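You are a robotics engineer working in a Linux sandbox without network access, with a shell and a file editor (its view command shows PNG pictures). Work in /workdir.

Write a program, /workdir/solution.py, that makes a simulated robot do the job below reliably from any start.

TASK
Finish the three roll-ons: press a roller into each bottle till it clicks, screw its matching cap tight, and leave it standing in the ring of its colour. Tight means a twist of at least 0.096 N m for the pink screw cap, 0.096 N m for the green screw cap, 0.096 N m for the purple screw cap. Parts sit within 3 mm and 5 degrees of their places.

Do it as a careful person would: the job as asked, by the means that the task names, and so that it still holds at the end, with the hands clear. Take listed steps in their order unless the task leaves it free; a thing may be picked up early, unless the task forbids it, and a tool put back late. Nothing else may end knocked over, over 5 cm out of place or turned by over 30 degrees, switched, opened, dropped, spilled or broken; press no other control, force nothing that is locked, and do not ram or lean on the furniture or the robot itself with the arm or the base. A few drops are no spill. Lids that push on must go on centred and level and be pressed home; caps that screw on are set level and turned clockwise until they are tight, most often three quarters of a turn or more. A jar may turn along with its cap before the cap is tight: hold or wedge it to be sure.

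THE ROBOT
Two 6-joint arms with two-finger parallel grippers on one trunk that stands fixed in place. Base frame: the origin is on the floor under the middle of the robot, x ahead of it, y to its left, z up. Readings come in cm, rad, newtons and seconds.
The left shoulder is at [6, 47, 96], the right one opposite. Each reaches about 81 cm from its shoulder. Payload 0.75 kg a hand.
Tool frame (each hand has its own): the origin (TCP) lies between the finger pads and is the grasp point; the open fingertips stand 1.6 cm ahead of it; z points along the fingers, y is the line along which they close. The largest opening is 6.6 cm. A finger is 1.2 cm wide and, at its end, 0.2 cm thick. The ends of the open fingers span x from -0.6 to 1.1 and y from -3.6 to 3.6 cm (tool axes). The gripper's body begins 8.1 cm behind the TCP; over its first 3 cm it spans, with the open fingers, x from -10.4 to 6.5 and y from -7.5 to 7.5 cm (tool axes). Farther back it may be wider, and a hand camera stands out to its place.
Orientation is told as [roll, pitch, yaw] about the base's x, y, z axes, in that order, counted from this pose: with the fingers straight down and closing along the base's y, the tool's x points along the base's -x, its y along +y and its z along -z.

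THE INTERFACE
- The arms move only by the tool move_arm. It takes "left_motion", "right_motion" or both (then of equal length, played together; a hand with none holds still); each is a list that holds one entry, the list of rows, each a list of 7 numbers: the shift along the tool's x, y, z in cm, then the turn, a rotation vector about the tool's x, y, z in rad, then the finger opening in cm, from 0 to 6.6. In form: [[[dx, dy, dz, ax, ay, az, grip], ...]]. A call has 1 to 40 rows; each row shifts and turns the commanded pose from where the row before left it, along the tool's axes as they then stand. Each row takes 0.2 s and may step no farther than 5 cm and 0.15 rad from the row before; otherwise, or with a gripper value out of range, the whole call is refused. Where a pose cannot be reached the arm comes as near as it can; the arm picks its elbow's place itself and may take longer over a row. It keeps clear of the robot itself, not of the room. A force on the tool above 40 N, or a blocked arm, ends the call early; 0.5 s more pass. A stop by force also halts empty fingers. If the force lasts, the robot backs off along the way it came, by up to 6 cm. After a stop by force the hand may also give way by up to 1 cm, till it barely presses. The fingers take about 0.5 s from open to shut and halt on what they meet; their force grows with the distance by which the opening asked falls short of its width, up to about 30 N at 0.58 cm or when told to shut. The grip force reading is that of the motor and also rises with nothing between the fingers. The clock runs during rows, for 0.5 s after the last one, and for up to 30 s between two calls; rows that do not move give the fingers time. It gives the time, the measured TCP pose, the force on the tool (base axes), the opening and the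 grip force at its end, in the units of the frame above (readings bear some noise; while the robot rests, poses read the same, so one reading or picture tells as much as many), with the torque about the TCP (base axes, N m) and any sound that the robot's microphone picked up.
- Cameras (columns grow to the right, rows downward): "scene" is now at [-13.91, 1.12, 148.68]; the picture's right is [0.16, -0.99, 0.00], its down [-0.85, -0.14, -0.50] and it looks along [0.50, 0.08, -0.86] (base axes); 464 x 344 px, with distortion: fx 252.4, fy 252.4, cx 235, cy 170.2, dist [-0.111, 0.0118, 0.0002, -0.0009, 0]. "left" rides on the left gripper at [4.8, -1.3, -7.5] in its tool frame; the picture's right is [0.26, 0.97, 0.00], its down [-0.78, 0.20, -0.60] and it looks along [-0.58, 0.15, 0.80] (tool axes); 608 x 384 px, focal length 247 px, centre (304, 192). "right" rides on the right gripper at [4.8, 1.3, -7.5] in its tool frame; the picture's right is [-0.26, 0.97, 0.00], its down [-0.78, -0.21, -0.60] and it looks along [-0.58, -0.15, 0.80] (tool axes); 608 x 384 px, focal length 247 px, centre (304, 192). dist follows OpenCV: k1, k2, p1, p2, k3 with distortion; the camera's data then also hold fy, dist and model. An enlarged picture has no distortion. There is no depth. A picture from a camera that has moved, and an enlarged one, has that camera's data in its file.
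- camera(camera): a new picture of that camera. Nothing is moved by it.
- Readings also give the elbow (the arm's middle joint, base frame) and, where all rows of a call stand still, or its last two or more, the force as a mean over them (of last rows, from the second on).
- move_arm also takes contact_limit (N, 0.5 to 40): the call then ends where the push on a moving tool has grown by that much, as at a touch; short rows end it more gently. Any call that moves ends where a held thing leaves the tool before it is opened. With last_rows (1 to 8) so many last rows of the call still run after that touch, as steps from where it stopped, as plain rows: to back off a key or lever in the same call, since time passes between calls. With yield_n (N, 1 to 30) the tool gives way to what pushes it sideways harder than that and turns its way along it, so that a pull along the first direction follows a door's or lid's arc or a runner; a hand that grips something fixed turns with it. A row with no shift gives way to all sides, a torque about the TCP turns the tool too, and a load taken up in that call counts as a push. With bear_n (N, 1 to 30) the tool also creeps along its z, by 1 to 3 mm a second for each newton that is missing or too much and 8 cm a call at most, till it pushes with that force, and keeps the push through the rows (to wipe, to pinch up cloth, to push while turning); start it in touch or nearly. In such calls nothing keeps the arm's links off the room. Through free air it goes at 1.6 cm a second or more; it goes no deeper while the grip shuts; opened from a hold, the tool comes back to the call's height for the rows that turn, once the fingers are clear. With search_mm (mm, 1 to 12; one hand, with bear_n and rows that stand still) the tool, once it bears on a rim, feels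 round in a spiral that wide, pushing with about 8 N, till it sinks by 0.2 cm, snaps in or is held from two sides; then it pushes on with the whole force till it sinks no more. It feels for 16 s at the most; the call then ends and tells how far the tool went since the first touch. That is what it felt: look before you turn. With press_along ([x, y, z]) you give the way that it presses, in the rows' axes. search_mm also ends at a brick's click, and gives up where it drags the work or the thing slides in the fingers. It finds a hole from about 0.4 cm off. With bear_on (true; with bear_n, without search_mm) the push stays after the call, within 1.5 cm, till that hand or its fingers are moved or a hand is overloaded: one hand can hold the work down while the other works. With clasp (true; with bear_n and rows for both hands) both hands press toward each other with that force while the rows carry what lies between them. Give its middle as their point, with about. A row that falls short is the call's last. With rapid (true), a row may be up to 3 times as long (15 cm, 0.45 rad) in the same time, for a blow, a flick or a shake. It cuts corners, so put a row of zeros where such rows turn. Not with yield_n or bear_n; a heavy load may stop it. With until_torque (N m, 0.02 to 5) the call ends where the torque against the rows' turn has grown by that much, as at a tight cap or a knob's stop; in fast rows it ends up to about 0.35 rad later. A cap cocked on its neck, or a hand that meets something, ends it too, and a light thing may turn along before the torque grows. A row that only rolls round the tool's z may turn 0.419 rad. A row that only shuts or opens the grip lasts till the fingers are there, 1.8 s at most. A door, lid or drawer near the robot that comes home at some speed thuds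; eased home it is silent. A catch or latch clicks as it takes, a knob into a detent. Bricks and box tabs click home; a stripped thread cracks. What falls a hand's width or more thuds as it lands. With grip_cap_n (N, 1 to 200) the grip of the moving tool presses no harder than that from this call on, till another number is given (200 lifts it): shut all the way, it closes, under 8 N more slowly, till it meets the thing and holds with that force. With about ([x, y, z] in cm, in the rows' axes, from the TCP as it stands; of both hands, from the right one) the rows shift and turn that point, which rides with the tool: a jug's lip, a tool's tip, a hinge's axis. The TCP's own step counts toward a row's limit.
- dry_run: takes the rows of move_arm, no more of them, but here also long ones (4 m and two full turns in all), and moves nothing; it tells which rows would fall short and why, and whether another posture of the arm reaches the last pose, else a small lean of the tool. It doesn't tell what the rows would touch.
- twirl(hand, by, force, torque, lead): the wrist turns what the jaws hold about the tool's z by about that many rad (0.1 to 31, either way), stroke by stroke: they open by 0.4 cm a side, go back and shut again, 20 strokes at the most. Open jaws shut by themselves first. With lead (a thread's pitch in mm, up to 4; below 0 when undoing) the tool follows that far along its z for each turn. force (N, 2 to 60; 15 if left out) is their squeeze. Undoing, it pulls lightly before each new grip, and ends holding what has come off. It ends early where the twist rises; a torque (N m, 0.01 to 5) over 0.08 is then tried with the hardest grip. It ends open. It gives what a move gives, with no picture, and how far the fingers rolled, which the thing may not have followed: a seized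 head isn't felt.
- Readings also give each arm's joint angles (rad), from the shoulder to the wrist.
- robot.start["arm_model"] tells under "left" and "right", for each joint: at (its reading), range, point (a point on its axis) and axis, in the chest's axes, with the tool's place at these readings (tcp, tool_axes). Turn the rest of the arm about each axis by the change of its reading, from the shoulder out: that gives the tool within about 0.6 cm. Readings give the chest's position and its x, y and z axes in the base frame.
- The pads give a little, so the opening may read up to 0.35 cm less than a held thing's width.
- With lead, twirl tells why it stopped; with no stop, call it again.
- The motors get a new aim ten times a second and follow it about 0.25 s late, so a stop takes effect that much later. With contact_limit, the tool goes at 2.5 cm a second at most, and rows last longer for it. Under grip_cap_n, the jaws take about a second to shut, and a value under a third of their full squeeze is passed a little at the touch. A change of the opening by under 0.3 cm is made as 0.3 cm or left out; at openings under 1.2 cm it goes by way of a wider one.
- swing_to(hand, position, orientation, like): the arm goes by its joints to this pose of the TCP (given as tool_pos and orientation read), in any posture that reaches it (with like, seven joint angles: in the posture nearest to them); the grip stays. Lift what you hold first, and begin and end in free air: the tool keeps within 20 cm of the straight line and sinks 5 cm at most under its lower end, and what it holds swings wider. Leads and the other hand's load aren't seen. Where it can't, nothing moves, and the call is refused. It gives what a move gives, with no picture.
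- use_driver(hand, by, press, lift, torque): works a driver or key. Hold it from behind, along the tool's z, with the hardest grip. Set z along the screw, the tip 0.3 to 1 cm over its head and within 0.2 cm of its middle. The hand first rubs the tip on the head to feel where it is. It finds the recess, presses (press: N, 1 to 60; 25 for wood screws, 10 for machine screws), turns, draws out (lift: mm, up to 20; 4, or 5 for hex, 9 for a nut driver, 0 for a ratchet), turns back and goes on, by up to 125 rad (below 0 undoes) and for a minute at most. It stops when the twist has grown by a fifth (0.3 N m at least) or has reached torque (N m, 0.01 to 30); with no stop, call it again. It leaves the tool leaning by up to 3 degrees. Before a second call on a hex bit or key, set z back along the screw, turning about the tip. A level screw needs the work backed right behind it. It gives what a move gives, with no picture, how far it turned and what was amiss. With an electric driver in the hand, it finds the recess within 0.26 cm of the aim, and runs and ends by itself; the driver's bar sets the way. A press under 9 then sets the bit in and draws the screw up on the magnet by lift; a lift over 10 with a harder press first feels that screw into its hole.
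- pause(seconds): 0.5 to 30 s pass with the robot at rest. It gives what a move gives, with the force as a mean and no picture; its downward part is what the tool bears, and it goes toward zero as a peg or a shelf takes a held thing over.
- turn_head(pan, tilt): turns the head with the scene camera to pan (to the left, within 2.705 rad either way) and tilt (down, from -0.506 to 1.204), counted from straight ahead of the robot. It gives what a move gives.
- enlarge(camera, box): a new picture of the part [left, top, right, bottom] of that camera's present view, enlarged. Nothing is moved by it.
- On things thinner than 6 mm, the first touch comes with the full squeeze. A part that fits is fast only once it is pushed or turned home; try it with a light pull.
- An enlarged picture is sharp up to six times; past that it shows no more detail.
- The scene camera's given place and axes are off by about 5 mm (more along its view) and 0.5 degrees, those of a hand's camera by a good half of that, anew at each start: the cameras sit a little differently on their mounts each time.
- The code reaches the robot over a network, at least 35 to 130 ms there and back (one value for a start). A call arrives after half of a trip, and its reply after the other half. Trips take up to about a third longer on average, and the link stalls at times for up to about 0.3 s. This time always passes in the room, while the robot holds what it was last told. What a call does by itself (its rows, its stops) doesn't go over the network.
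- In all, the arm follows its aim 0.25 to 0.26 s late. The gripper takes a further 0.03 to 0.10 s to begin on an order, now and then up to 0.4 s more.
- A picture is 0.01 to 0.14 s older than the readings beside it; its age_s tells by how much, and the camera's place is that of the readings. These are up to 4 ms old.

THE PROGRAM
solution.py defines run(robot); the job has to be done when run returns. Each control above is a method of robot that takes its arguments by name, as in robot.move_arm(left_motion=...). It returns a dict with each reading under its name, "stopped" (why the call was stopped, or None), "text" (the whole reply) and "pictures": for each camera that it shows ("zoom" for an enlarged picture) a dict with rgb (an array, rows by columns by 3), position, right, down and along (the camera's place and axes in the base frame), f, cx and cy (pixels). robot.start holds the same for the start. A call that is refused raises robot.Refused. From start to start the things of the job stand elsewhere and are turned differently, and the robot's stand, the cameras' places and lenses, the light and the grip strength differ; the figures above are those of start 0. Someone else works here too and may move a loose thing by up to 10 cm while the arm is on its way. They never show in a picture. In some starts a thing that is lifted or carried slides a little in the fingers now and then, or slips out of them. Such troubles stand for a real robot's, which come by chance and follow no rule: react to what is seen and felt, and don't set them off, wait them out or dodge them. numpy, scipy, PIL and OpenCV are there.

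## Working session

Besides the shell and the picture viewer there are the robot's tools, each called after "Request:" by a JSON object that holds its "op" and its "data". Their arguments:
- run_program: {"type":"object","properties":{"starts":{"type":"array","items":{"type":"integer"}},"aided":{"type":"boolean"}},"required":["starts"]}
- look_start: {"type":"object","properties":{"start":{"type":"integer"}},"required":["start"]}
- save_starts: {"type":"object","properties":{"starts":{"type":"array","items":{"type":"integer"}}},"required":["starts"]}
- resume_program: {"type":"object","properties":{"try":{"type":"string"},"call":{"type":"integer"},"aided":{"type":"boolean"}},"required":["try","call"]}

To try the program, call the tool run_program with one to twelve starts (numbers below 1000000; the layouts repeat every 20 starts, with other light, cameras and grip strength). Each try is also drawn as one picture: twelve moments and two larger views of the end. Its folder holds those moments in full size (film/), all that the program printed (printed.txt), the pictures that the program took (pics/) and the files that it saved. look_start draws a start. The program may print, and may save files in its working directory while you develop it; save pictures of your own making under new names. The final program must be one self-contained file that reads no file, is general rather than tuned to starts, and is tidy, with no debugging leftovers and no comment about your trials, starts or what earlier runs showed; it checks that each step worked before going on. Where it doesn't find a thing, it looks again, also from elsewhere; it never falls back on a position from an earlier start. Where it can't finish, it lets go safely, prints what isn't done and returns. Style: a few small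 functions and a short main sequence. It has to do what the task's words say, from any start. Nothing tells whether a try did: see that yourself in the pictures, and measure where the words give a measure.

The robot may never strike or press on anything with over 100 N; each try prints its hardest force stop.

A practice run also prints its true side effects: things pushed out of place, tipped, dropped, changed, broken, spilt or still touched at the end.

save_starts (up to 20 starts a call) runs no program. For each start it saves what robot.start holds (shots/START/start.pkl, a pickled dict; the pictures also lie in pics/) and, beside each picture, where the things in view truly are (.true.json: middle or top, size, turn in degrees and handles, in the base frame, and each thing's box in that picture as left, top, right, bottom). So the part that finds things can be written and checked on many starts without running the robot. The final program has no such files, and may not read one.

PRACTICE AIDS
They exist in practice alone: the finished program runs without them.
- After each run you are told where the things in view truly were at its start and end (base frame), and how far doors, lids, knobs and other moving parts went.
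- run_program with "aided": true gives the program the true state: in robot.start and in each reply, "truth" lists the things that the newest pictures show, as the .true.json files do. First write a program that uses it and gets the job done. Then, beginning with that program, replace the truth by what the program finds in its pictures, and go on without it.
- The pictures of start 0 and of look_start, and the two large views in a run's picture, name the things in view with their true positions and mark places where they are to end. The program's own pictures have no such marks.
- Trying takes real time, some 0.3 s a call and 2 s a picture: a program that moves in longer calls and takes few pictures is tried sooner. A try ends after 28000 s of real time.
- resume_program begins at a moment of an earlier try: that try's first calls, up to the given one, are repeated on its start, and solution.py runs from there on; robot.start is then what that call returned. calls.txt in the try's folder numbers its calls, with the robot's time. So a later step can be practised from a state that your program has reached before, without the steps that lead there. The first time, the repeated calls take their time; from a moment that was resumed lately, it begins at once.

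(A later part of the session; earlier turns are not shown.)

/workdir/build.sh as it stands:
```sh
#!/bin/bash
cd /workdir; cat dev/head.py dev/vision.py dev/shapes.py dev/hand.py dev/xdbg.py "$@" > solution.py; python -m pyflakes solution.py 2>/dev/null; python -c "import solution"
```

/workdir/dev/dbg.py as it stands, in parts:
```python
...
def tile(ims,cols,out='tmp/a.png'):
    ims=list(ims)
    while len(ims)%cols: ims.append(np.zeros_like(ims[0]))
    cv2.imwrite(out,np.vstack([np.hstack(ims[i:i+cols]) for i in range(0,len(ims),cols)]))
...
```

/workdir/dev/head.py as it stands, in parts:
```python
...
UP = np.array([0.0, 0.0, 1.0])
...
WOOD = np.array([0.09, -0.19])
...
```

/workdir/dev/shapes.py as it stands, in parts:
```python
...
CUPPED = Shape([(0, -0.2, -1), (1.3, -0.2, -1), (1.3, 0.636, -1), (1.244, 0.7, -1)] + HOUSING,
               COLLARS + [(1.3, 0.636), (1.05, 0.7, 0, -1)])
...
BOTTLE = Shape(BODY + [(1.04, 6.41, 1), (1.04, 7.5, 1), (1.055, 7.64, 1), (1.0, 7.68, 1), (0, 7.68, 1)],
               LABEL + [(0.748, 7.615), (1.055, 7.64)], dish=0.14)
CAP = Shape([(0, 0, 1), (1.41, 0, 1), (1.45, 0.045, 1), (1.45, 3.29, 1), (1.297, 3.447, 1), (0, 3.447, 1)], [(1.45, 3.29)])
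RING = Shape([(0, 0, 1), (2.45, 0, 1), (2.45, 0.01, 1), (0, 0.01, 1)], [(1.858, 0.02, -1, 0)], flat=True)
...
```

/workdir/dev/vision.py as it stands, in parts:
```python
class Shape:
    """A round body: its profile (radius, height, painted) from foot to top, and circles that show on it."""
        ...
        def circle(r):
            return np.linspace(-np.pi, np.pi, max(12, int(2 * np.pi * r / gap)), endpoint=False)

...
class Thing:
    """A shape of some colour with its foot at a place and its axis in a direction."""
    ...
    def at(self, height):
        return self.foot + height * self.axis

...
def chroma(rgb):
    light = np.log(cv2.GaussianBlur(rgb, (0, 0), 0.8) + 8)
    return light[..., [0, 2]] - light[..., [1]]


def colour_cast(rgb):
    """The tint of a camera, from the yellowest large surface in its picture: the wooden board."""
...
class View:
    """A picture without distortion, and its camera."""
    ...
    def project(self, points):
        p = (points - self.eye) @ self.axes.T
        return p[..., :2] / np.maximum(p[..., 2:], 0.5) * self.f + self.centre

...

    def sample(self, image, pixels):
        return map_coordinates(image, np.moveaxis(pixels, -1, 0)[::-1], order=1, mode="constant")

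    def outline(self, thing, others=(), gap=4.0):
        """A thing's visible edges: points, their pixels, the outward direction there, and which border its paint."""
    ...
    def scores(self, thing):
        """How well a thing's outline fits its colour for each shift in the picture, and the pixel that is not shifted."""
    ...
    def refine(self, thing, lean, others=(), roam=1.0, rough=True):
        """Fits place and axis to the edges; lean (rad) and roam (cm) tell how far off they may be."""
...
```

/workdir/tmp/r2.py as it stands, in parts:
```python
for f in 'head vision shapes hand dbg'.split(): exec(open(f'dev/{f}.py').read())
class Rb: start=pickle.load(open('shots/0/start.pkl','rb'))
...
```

View /workdir/tmp/a.png

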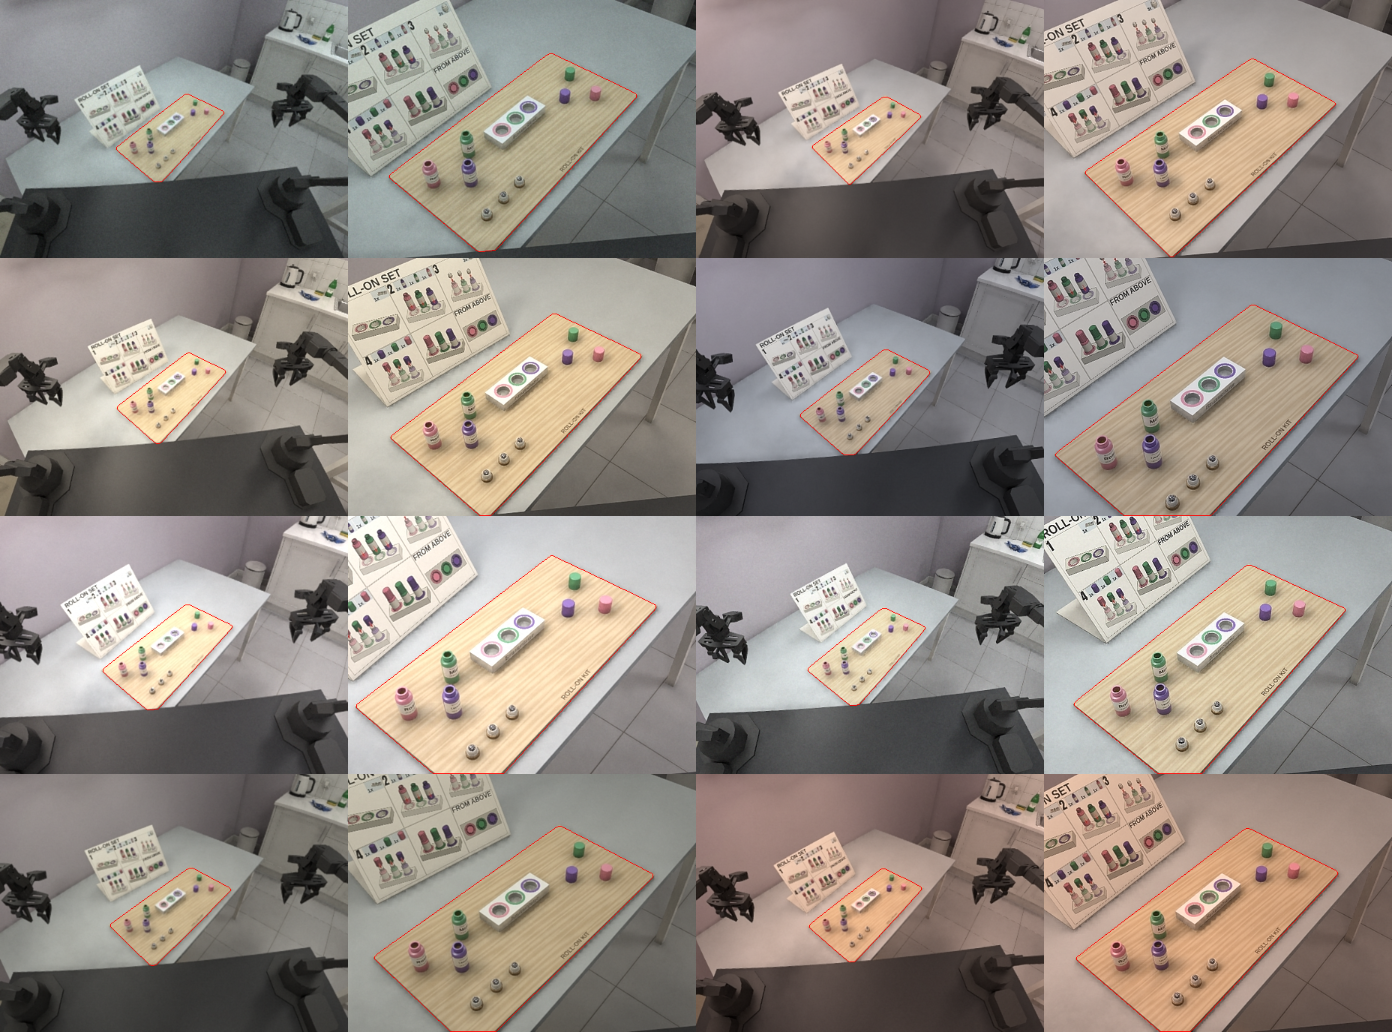

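```bash
cd /workdir && cat > dev/bench.py <<'EOF'


def board_outline(rgb):
    """The pixels round the largest patch of wood."""
    wood = np.linalg.norm(chroma(rgb.astype(np.float32)) - colour_cast(rgb) - WOOD, axis=2) < 0.09
    wood = cv2.morphologyEx((wood & (rgb.max(2) > 60)).astype(np.uint8), cv2.MORPH_OPEN, np.ones((3, 3)))
    patches = cv2.findContours(wood, cv2.RETR_EXTERNAL, cv2.CHAIN_APPROX_SIMPLE)[0]
    return cv2.convexHull(max(patches, key=cv2.contourArea))


class Bench:
    """The board and what stands on it, as the head's camera shows them."""

    def __init__(self, picture):
        self.view = View(picture, colour_cast(picture["rgb"]))
        self.outline = board_outline(picture["rgb"])
        rays = np.array([self.view.ray(pixel) for pixel in self.outline[:, 0]])
        self.level = self.view.eye[2] - BOARD / max(cv2.minAreaRect((rays[:, :2] / rays[:, 2:]).astype(np.float32))[1])
        self.edge = np.array([self.ground(pixel, 0) for pixel in self.outline[:, 0]])

    def ground(self, pixel, height):
        ray = self.view.ray(pixel)
        return self.view.eye + ray * (self.level + height - self.view.eye[2]) / ray[2]

    def find(self, shape, colour, raised=0.0, count=4):
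        """Things of a kind that stand on the board, the likeliest first."""
        score = self.view.scores(Thing(shape, colour, self.edge.mean(0) + UP * raised))[0]
        score *= cv2.dilate(cv2.fillConvexPoly(np.zeros_like(score), self.outline, 1), np.ones((15, 15)))
        found = []
        for _ in range(count):
            pixel = cv2.minMaxLoc(score)[3]
            peak = score.max()
            cv2.circle(score, pixel, 14, 0, -1)
            thing = Thing(shape, colour, self.ground(np.array(pixel), raised + shape.height / 2) - UP * shape.height / 2)
            thing = self.view.refine(thing, 0.01, roam=0.5)
            thing.peak = peak
            found.append(thing)
        return found
EOF
cat > tmp/v.py <<'EOF'
for f in 'head vision shapes bench dbg calib'.split(): exec(open(f'dev/{f}.py').read())
import time
BOARD=64
for s in SS:
    T,P=pk(s); B=Bench(P[1][2]); print(s,'level',B.level, [t['size'] for t in T if 'board' in t['name']])
    for sh,c,nm,up,n in [(BOTTLE,'pink','rose',0,3),(BOTTLE,'green','mint',0,3),(BOTTLE,'purple','lav',0,3),(CAP,'pink','pink',0,3),(CAP,'green','green',0,3),(CAP,'purple','purple',0,3),(RING,'pink','stand',2.6,3),(RING,'green','stand',2.6,3),(RING,'purple','stand',2.6,3),(CUPPED,'white','roller',.2,7)]:
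        t0=time.time(); F=B.find(sh,c,up,n); tt=np.array([t['centre'] for t in T if nm in t['name']])
        print('  %-7s %.2fs'%(nm,time.time()-t0),' | '.join('%.2f %.2f d%4.1f z%.1f'%(f.peak,f.match,np.linalg.norm(tt[:,:2]-f.foot[:2],axis=1).min(),f.foot[2]-up) for f in F))
EOF
python tmp/v.py
```

```text
1 level 76.18858385197045 [[64.0, 32.0, 1.8]]
  rose    0.12s 0.46 0.74 d 0.6 z76.2 | 0.35 0.51 d46.9 z76.3 | 0.24 0.47 d 4.2 z76.4
  mint    0.11s 0.62 0.69 d 0.6 z76.2 | 0.33 0.43 d35.9 z76.2 | 0.23 0.53 d 4.8 z76.2
  lav     0.11s 0.53 0.79 d 0.6 z76.2 | 0.33 0.42 d32.8 z76.2 | 0.26 0.46 d 4.1 z76.3
  pink    0.07s 0.80 0.88 d 0.5 z76.1 | 0.80 0.62 d50.3 z75.9 | 0.34 0.62 d51.0 z76.3
  green   0.07s 0.68 0.70 d38.5 z75.9 | 0.67 1.00 d 0.6 z76.1 | 0.32 0.74 d40.2 z76.2
  purple  0.07s 0.81 0.44 d34.9 z76.2 | 0.68 0.96 d 0.5 z76.2 | 0.24 0.78 d37.0 z76.2
  stand   0.06s 0.54 0.66 d 5.6 z76.1 | 0.23 0.56 d26.8 z76.0 | 0.13 0.45 d27.4 z76.0
  stand   0.06s 0.24 0.61 d 0.6 z76.1 | 0.20 0.54 d15.2 z76.1 | 0.12 0.38 d16.3 z76.2
  stand   0.06s 0.23 0.60 d 5.5 z75.9 | 0.20 0.55 d19.9 z76.2 | 0.14 0.44 d22.2 z76.3
  roller  0.26s 0.37 0.52 d16.0 z76.4 | 0.33 0.72 d 0.5 z76.3 | 0.32 0.60 d15.9 z76.4 | 0.32 0.65 d 0.5 z76.3 | 0.31 0.71 d 0.6 z76.2 | 0.29 0.63 d12.6 z76.4 | 0.28 0.56 d 9.9 z76.3
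3 level 74.33465814610616 [[64.0, 32.0, 1.8]]
  rose    0.11s 0.37 0.65 d 0.2 z74.3 | 0.34 0.47 d47.6 z74.5 | 0.25 0.48 d 3.5 z74.2
  mint    0.11s 0.51 0.69 d 0.2 z74.4 | 0.33 0.44 d36.4 z74.4 | 0.23 0.46 d 4.8 z74.3
  lav     0.11s 0.43 0.71 d 0.1 z74.3 | 0.32 0.40 d33.4 z74.5 | 0.27 0.57 d 3.9 z74.5
  pink    0.07s 0.85 0.90 d 0.3 z74.3 | 0.71 0.56 d50.1 z74.4 | 0.30 0.74 d50.6 z74.4
  green   0.07s 0.80 0.97 d 0.3 z74.3 | 0.70 0.66 d38.3 z74.0 | 0.30 0.56 d24.9 z74.1
  purple  0.07s 0.79 0.97 d 0.2 z74.2 | 0.75 0.67 d35.2 z74.1 | 0.21 0.37 d11.5 z74.4
  stand   0.06s 0.67 0.66 d 5.3 z74.3 | 0.24 0.43 d26.1 z74.4 | 0.16 0.45 d27.0 z74.4
  stand   0.06s 0.56 0.65 d 0.1 z74.3 | 0.18 0.51 d14.9 z74.2 | 0.16 0.43 d15.6 z74.2
  stand   0.06s 0.36 0.62 d 5.6 z74.2 | 0.22 0.54 d20.1 z74.2 | 0.15 0.51 d21.9 z74.6
  roller  0.25s 0.36 0.62 d13.3 z74.3 | 0.33 0.67 d 0.3 z74.5 | 0.31 0.70 d 0.3 z74.4 | 0.30 0.78 d 0.3 z74.5 | 0.29 0.54 d15.5 z74.6 | 0.28 0.57 d19.4 z74.6 | 0.28 0.69 d15.7 z74.6
6 level 75.24366815979812 [[64.0, 32.0, 1.8]]
  rose    0.11s 0.46 0.65 d 0.8 z75.2 | 0.34 0.46 d47.5 z75.3 | 0.23 0.45 d 3.1 z75.5
  mint    0.11s 0.59 0.72 d 0.7 z75.2 | 0.32 0.39 d36.2 z75.3 | 0.21 0.48 d 3.8 z75.2
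  lav     0.11s 0.47 0.77 d 0.6 z75.2 | 0.32 0.40 d33.3 z75.3 | 0.24 0.42 d 3.3 z75.3
  pink    0.07s 0.75 0.56 d49.5 z75.4 | 0.69 0.87 d 0.5 z75.2 | 0.35 0.84 d50.4 z75.4
  green   0.07s 0.67 0.74 d38.3 z75.0 | 0.62 0.99 d 0.6 z75.3 | 0.30 0.62 d40.0 z75.2
  purple  0.07s 0.74 0.57 d35.2 z75.0 | 0.61 0.97 d 0.6 z75.2 | 0.22 0.49 d10.0 z75.2
  stand   0.06s 0.35 0.71 d 5.5 z75.3 | 0.25 0.45 d26.1 z75.3 | 0.14 0.34 d25.2 z75.4
  stand   0.06s 0.25 0.67 d 0.5 z75.0 | 0.17 0.52 d14.7 z75.1 | 0.13 0.48 d24.2 z75.3
  stand   0.06s 0.27 0.61 d 5.6 z75.0 | 0.25 0.63 d19.8 z75.2 | 0.14 0.48 d21.9 z75.3
  roller  0.26s 0.42 0.44 d12.5 z75.2 | 0.38 0.71 d 0.9 z75.2 | 0.36 0.75 d 0.8 z75.3 | 0.36 0.57 d15.0 z75.4 | 0.36 0.67 d 0.9 z75.3 | 0.31 0.61 d14.9 z75.5 | 0.25 0.59 d19.7 z75.1
9 level 74.37205945181844 [[64.0, 32.0, 1.8]]
  rose    0.11s 0.41 0.72 d 0.9 z74.6 | 0.34 0.48 d46.6 z74.5 | 0.27 0.41 d 3.0 z74.4
  mint    0.11s 0.58 0.72 d 0.8 z74.5 | 0.34 0.39 d35.4 z74.5 | 0.24 0.49 d 3.9 z74.5
  lav     0.11s 0.45 0.76 d 0.8 z74.5 | 0.34 0.42 d32.5 z74.5 | 0.26 0.49 d 3.2 z74.6
  pink    0.07s 0.89 0.94 d 0.7 z74.3 | 0.74 0.49 d51.1 z74.6 | 0.34 0.46 d30.6 z74.5
  green   0.07s 0.80 0.99 d 0.8 z74.4 | 0.76 0.63 d39.1 z74.1 | 0.34 0.66 d40.9 z74.4
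  purple  0.07s 0.85 0.98 d 0.8 z74.4 | 0.72 0.61 d35.9 z74.1 | 0.27 0.71 d37.7 z74.4
  stand   0.06s 0.78 0.66 d 6.1 z74.3 | 0.23 0.49 d27.3 z74.3 | 0.15 0.46 d27.9 z74.5
  stand   0.06s 0.66 0.84 d 0.7 z74.2 | 0.19 0.52 d15.6 z74.4 | 0.14 0.38 d16.3 z74.5
  stand   0.06s 0.60 0.80 d 4.7 z74.4 | 0.21 0.45 d20.6 z74.4 | 0.16 0.38 d22.7 z74.4
  roller  0.26s 0.41 0.59 d12.2 z74.5 | 0.36 0.57 d19.7 z74.2 | 0.36 0.70 d 0.9 z74.4 | 0.34 0.62 d15.9 z74.6 | 0.34 0.80 d 0.9 z74.5 | 0.32 0.77 d 0.9 z74.6 | 0.31 0.55 d24.0 z74.3
12 level 75.18755045594091 [[64.0, 32.0, 1.8]]
  rose    0.11s 0.37 0.74 d 1.0 z75.2 | 0.35 0.43 d47.8 z75.4 | 0.24 0.42 d 4.1 z75.1
  mint    0.11s 0.55 0.71 d 0.9 z75.3 | 0.34 0.38 d36.8 z75.4 | 0.24 0.46 d 5.2 z75.1
  lav     0.11s 0.43 0.82 d 0.9 z75.2 | 0.34 0.43 d33.9 z75.3 | 0.27 0.51 d 4.4 z75.4
  pink    0.07s 0.87 0.94 d 0.9 z75.2 | 0.74 0.51 d49.3 z75.3 | 0.32 0.77 d49.9 z75.4
  green   0.07s 0.81 0.99 d 1.0 z75.1 | 0.77 0.67 d37.6 z74.9 | 0.32 0.65 d39.3 z75.2
  purple  0.07s 0.83 0.97 d 1.1 z75.1 | 0.81 0.40 d34.3 z75.1 | 0.24 0.46 d11.2 z75.2
  stand   0.06s 0.22 0.45 d25.2 z75.3 | 0.18 0.56 d 4.4 z75.2 | 0.14 0.51 d26.3 z75.0
  stand   0.06s 0.74 0.61 d 1.0 z75.2 | 0.17 0.53 d14.2 z75.1 | 0.13 0.35 d15.0 z75.2
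  stand   0.06s 0.56 0.74 d 6.3 z75.2 | 0.20 0.47 d18.8 z75.2 | 0.14 0.38 d21.0 z75.3
  roller  0.26s 0.36 0.51 d12.5 z75.4 | 0.34 0.66 d 0.7 z75.2 | 0.33 0.51 d19.3 z75.4 | 0.33 0.79 d 0.7 z75.2 | 0.32 0.72 d 0.8 z75.3 | 0.30 0.46 d16.0 z75.4 | 0.29 0.55 d21.0 z75.0
14 level 74.84007392923144 [[64.0, 32.0, 1.8]]
  rose    0.11s 0.40 0.66 d 0.1 z75.1 | 0.35 0.51 d47.2 z74.8 | 0.23 0.41 d 3.3 z74.9
  mint    0.11s 0.56 0.72 d 0.1 z74.9 | 0.35 0.46 d35.9 z74.9 | 0.23 0.49 d 4.3 z74.9
  lav     0.12s 0.44 0.82 d 0.1 z74.9 | 0.34 0.45 d33.0 z75.0 | 0.24 0.43 d 3.4 z74.9
  pink    0.07s 0.86 0.91 d 0.1 z74.8 | 0.74 0.55 d50.1 z74.5 | 0.33 0.41 d30.2 z74.9
  green   0.07s 0.80 0.97 d 0.1 z74.8 | 0.72 0.67 d38.1 z74.5 | 0.33 0.70 d40.1 z74.9
  purple  0.07s 0.83 0.96 d 0.1 z74.8 | 0.73 0.67 d35.1 z74.6 | 0.29 0.42 d11.5 z75.0
  stand   0.06s 0.78 0.70 d 5.4 z74.8 | 0.25 0.53 d26.4 z74.7 | 0.16 0.39 d27.2 z74.9
  stand   0.06s 0.68 0.67 d 0.0 z74.8 | 0.17 0.60 d14.8 z74.8 | 0.14 0.42 d15.5 z75.0
  stand   0.06s 0.65 0.72 d 5.3 z74.9 | 0.24 0.52 d19.7 z74.9 | 0.15 0.49 d21.8 z74.9
  roller  0.26s 0.38 0.72 d 0.3 z74.9 | 0.38 0.70 d 0.2 z74.9 | 0.37 0.75 d 0.2 z75.0 | 0.35 0.68 d15.8 z75.1 | 0.35 0.35 d13.1 z74.9 | 0.32 0.46 d15.2 z74.9 | 0.31 0.57 d20.1 z74.7
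15 level 74.95987253256193 [[64.0, 32.0, 1.8]]
  rose    0.12s 0.37 0.70 d 0.9 z75.2 | 0.33 0.51 d47.3 z75.0 | 0.24 0.41 d 2.6 z74.9
  mint    0.11s 0.54 0.72 d 0.8 z75.0 | 0.34 0.45 d35.9 z75.1 | 0.23 0.41 d 3.6 z75.0
  lav     0.11s 0.40 0.72 d 0.7 z74.9 | 0.34 0.38 d33.1 z75.0 | 0.25 0.49 d 2.9 z75.1
  pink    0.07s 0.86 0.85 d 0.9 z74.9 | 0.76 0.59 d50.6 z74.7 | 0.35 0.57 d30.8 z74.7
  green   0.07s 0.75 0.65 d39.0 z74.7 | 0.74 0.99 d 0.9 z75.0 | 0.33 0.47 d25.9 z74.9
  purple  0.08s 0.79 0.97 d 0.8 z74.9 | 0.79 0.67 d35.7 z74.7 | 0.24 0.46 d12.2 z74.8
  stand   0.07s 0.79 0.64 d 5.9 z74.9 | 0.23 0.46 d26.6 z75.1 | 0.17 0.39 d27.6 z74.8
  stand   0.07s 0.69 0.63 d 0.7 z74.9 | 0.20 0.51 d15.2 z74.9 | 0.16 0.33 d16.2 z74.8
  stand   0.06s 0.57 0.62 d 5.0 z74.9 | 0.23 0.48 d20.7 z74.9 | 0.15 0.47 d22.3 z75.0
  roller  0.27s 0.33 0.55 d11.6 z75.1 | 0.32 0.74 d 1.0 z75.1 | 0.32 0.55 d15.2 z75.3 | 0.32 0.79 d 1.1 z75.1 | 0.31 0.73 d 1.0 z75.1 | 0.30 0.57 d14.9 z75.2 | 0.28 0.52 d18.4 z75.2
17 level 74.50023292110914 [[64.0, 32.0, 1.8]]
  rose    0.12s 0.39 0.67 d 0.3 z74.7 | 0.36 0.49 d47.3 z74.6 | 0.24 0.46 d 3.1 z74.5
  mint    0.11s 0.54 0.72 d 0.2 z74.5 | 0.35 0.43 d36.1 z74.6 | 0.24 0.47 d 4.3 z74.4
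  lav     0.12s 0.43 0.74 d 0.2 z74.5 | 0.34 0.44 d33.2 z74.6 | 0.28 0.57 d 3.5 z74.7
  pink    0.07s 0.89 0.90 d 0.3 z74.5 | 0.79 0.61 d50.0 z74.2 | 0.32 0.56 d29.0 z74.4
  green   0.07s 0.80 0.68 d38.4 z74.2 | 0.77 0.99 d 0.3 z74.6 | 0.33 0.60 d24.2 z74.4
  purple  0.07s 0.84 0.55 d35.2 z74.6 | 0.81 0.99 d 0.2 z74.5 | 0.25 0.39 d12.1 z74.4
  stand   0.07s 0.86 0.70 d 5.4 z74.4 | 0.23 0.53 d26.5 z74.4 | 0.16 0.43 d27.3 z74.5
  stand   0.07s 0.71 0.65 d 0.1 z74.4 | 0.17 0.49 d14.9 z74.5 | 0.15 0.43 d15.8 z74.3
  stand   0.07s 0.60 0.66 d 5.4 z74.5 | 0.23 0.43 d20.1 z74.5 | 0.18 0.48 d21.8 z74.5
  roller  0.27s 0.43 0.74 d 0.4 z74.5 | 0.42 0.72 d 0.4 z74.6 | 0.41 0.69 d 0.5 z74.6 | 0.34 0.61 d15.6 z74.8 | 0.33 0.52 d12.1 z74.7 | 0.31 0.57 d20.0 z74.3 | 0.29 0.63 d15.2 z74.8
```

```bash
cd /workdir && python - <<'EOF'
s=open('dev/bench.py').read()
i=s.index('    def find(')
s=s[:i]+'''    def find(self, shape, colour, raised=0.0):
        """The likeliest thing of a kind on the board, if any; it is masked out for the searches that follow."""
        view, middle = self.view, shape.height / 2
        score = view.scores(Thing(shape, colour, self.edge.mean(0) + UP * raised))[0]
        score *= cv2.dilate(cv2.fillConvexPoly(np.zeros_like(score), self.outline, 1), np.ones((15, 15))) * view.free
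        best, merit = None, 0.0
        for _ in range(3):
            _, peak, _, pixel = cv2.minMaxLoc(score)
            cv2.circle(score, pixel, 14, 0, -1)
            thing = view.refine(Thing(shape, colour, self.ground(np.array(pixel), raised + middle) - UP * middle), 0.01, roam=0.5)
            if peak * thing.match > merit:
                best, merit = thing, peak * thing.match
        if merit < shape.least:
            return None
        best.merit = merit
        cover = Thing(STAND, colour, best.at(-raised)) if shape.flat else best
        view.cover(view.outline(cover)[0], 5)
        self.things.append(best)
        return best
'''
s=s.replace("        self.edge = np","        self.things = []\n        self.edge = np")
open('dev/bench.py','w').write(s)
s=open('dev/vision.py').read()
s=s.replace('''    def sample(self, image, pixels):''','''    def cover(self, points, rim):
        """Masks out what lies within these points, and a rim of so many pixels."""
        hull = cv2.convexHull(np.rint(self.project(points)).astype(np.int32))
        cv2.fillConvexPoly(self.free, hull, 0)
        cv2.polylines(self.free, [hull], True, 0, int(rim))

    def sample(self, image, pixels):''')
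open('dev/vision.py','w').write(s)
EOF
cat > tmp/v.py <<'EOF'
for f in 'head vision shapes bench dbg calib'.split(): exec(open(f'dev/{f}.py').read())
import time
BOARD=64; Shape.least=0
STAND = Shape([(0, 0, 1), (2.5, 0, 1), (2.5, 2.6, 1), (0, 2.6, 1)])
ims=[]
for s in SS:
    T,P=pk(s); B=Bench(P[1][2]); out=[]
    for sh,c,nm,up in [(BOTTLE,'pink','rose',0),(BOTTLE,'green','mint',0),(BOTTLE,'purple','lav',0),(CAP,'pink','pink',0),(CAP,'green','green',0),(CAP,'purple','purple',0),(RING,'pink','stand',2.6),(RING,'green','stand',2.6),(RING,'purple','stand',2.6)]+[(CUPPED,'white','roller',.2)]*4:
        f=B.find(sh,c,up); tt=np.array([t['centre'] for t in T if nm in t['name']])
        out.append('%s %.2f %.2f d%.1f'%(nm[:4],f.merit,f.match,np.linalg.norm(tt[:,:2]-f.foot[:2],axis=1).min()))
    print(s,' | '.join(out)); ims.append((B.view.rgb[:,:,::-1]*(.5+.5*B.view.free[...,None])).astype(np.uint8))
tile(ims[2:6],2)
EOF
python tmp/v.py
```

```text
1 rose 0.34 0.74 d0.6 | mint 0.43 0.69 d0.6 | lav 0.43 0.82 d0.6 | pink 0.70 0.88 d0.5 | gree 0.67 1.00 d0.6 | purp 0.65 0.96 d0.5 | stan 0.36 0.66 d5.6 | stan 0.12 0.54 d0.6 | stan 0.13 0.58 d5.5 | roll 0.24 0.72 d0.5 | roll 0.22 0.71 d0.6 | roll 0.21 0.65 d0.5 | roll 0.11 0.58 d25.2
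3 rose 0.24 0.65 d0.2 | mint 0.35 0.69 d0.2 | lav 0.32 0.75 d0.1 | pink 0.77 0.90 d0.3 | gree 0.78 0.97 d0.3 | purp 0.77 0.97 d0.2 | stan 0.44 0.66 d5.3 | stan 0.34 0.62 d0.1 | stan 0.21 0.59 d5.6 | roll 0.24 0.78 d0.3 | roll 0.22 0.67 d0.3 | roll 0.22 0.70 d0.3 | roll 0.09 0.54 d24.8
6 rose 0.30 0.65 d0.8 | mint 0.43 0.72 d0.7 | lav 0.33 0.77 d0.6 | pink 0.60 0.87 d0.5 | gree 0.61 0.99 d0.6 | purp 0.59 0.97 d0.6 | stan 0.25 0.71 d5.5 | stan 0.15 0.63 d0.5 | stan 0.16 0.62 d5.6 | roll 0.27 0.75 d0.8 | roll 0.27 0.71 d0.9 | roll 0.24 0.67 d0.9 | roll 0.10 0.51 d24.2
9 rose 0.29 0.72 d0.9 | mint 0.42 0.72 d0.8 | lav 0.36 0.78 d0.8 | pink 0.84 0.94 d0.7 | gree 0.79 0.99 d0.8 | purp 0.83 0.98 d0.8 | stan 0.52 0.66 d6.1 | stan 0.54 0.81 d0.7 | stan 0.41 0.72 d4.6 | roll 0.27 0.80 d0.9 | roll 0.25 0.70 d0.9 | roll 0.24 0.77 d0.9 | roll 0.09 0.44 d23.9
12 rose 0.27 0.74 d1.0 | mint 0.39 0.71 d0.9 | lav 0.35 0.82 d0.9 | pink 0.82 0.94 d0.9 | gree 0.80 0.99 d1.0 | purp 0.81 0.97 d1.1 | stan 0.10 0.56 d4.4 | stan 0.41 0.57 d0.9 | stan 0.35 0.63 d6.2 | roll 0.26 0.79 d0.7 | roll 0.23 0.72 d0.8 | roll 0.22 0.66 d0.7 | roll 0.10 0.55 d25.6
14 rose 0.26 0.66 d0.1 | mint 0.41 0.72 d0.1 | lav 0.37 0.84 d0.1 | pink 0.79 0.91 d0.1 | gree 0.77 0.97 d0.1 | purp 0.80 0.96 d0.1 | stan 0.54 0.70 d5.4 | stan 0.44 0.65 d0.0 | stan 0.38 0.64 d5.4 | roll 0.28 0.75 d0.2 | roll 0.28 0.72 d0.3 | roll 0.27 0.70 d0.2 | roll 0.11 0.59 d24.8
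15 rose 0.25 0.70 d0.9 | mint 0.39 0.72 d0.8 | lav 0.31 0.76 d0.8 | pink 0.73 0.85 d0.9 | gree 0.73 0.99 d0.9 | purp 0.77 0.97 d0.8 | stan 0.50 0.64 d5.9 | stan 0.40 0.58 d0.7 | stan 0.34 0.59 d4.9 | roll 0.25 0.79 d1.1 | roll 0.24 0.74 d1.0 | roll 0.22 0.73 d1.0 | roll 0.11 0.54 d24.0
17 rose 0.26 0.67 d0.3 | mint 0.39 0.72 d0.2 | lav 0.34 0.79 d0.2 | pink 0.80 0.90 d0.3 | gree 0.76 0.99 d0.3 | purp 0.80 0.99 d0.2 | stan 0.60 0.70 d5.4 | stan 0.43 0.60 d0.1 | stan 0.36 0.62 d5.3 | roll 0.32 0.74 d0.4 | roll 0.30 0.72 d0.4 | roll 0.28 0.69 d0.5 | roll 0.11 0.56 d24.6
```

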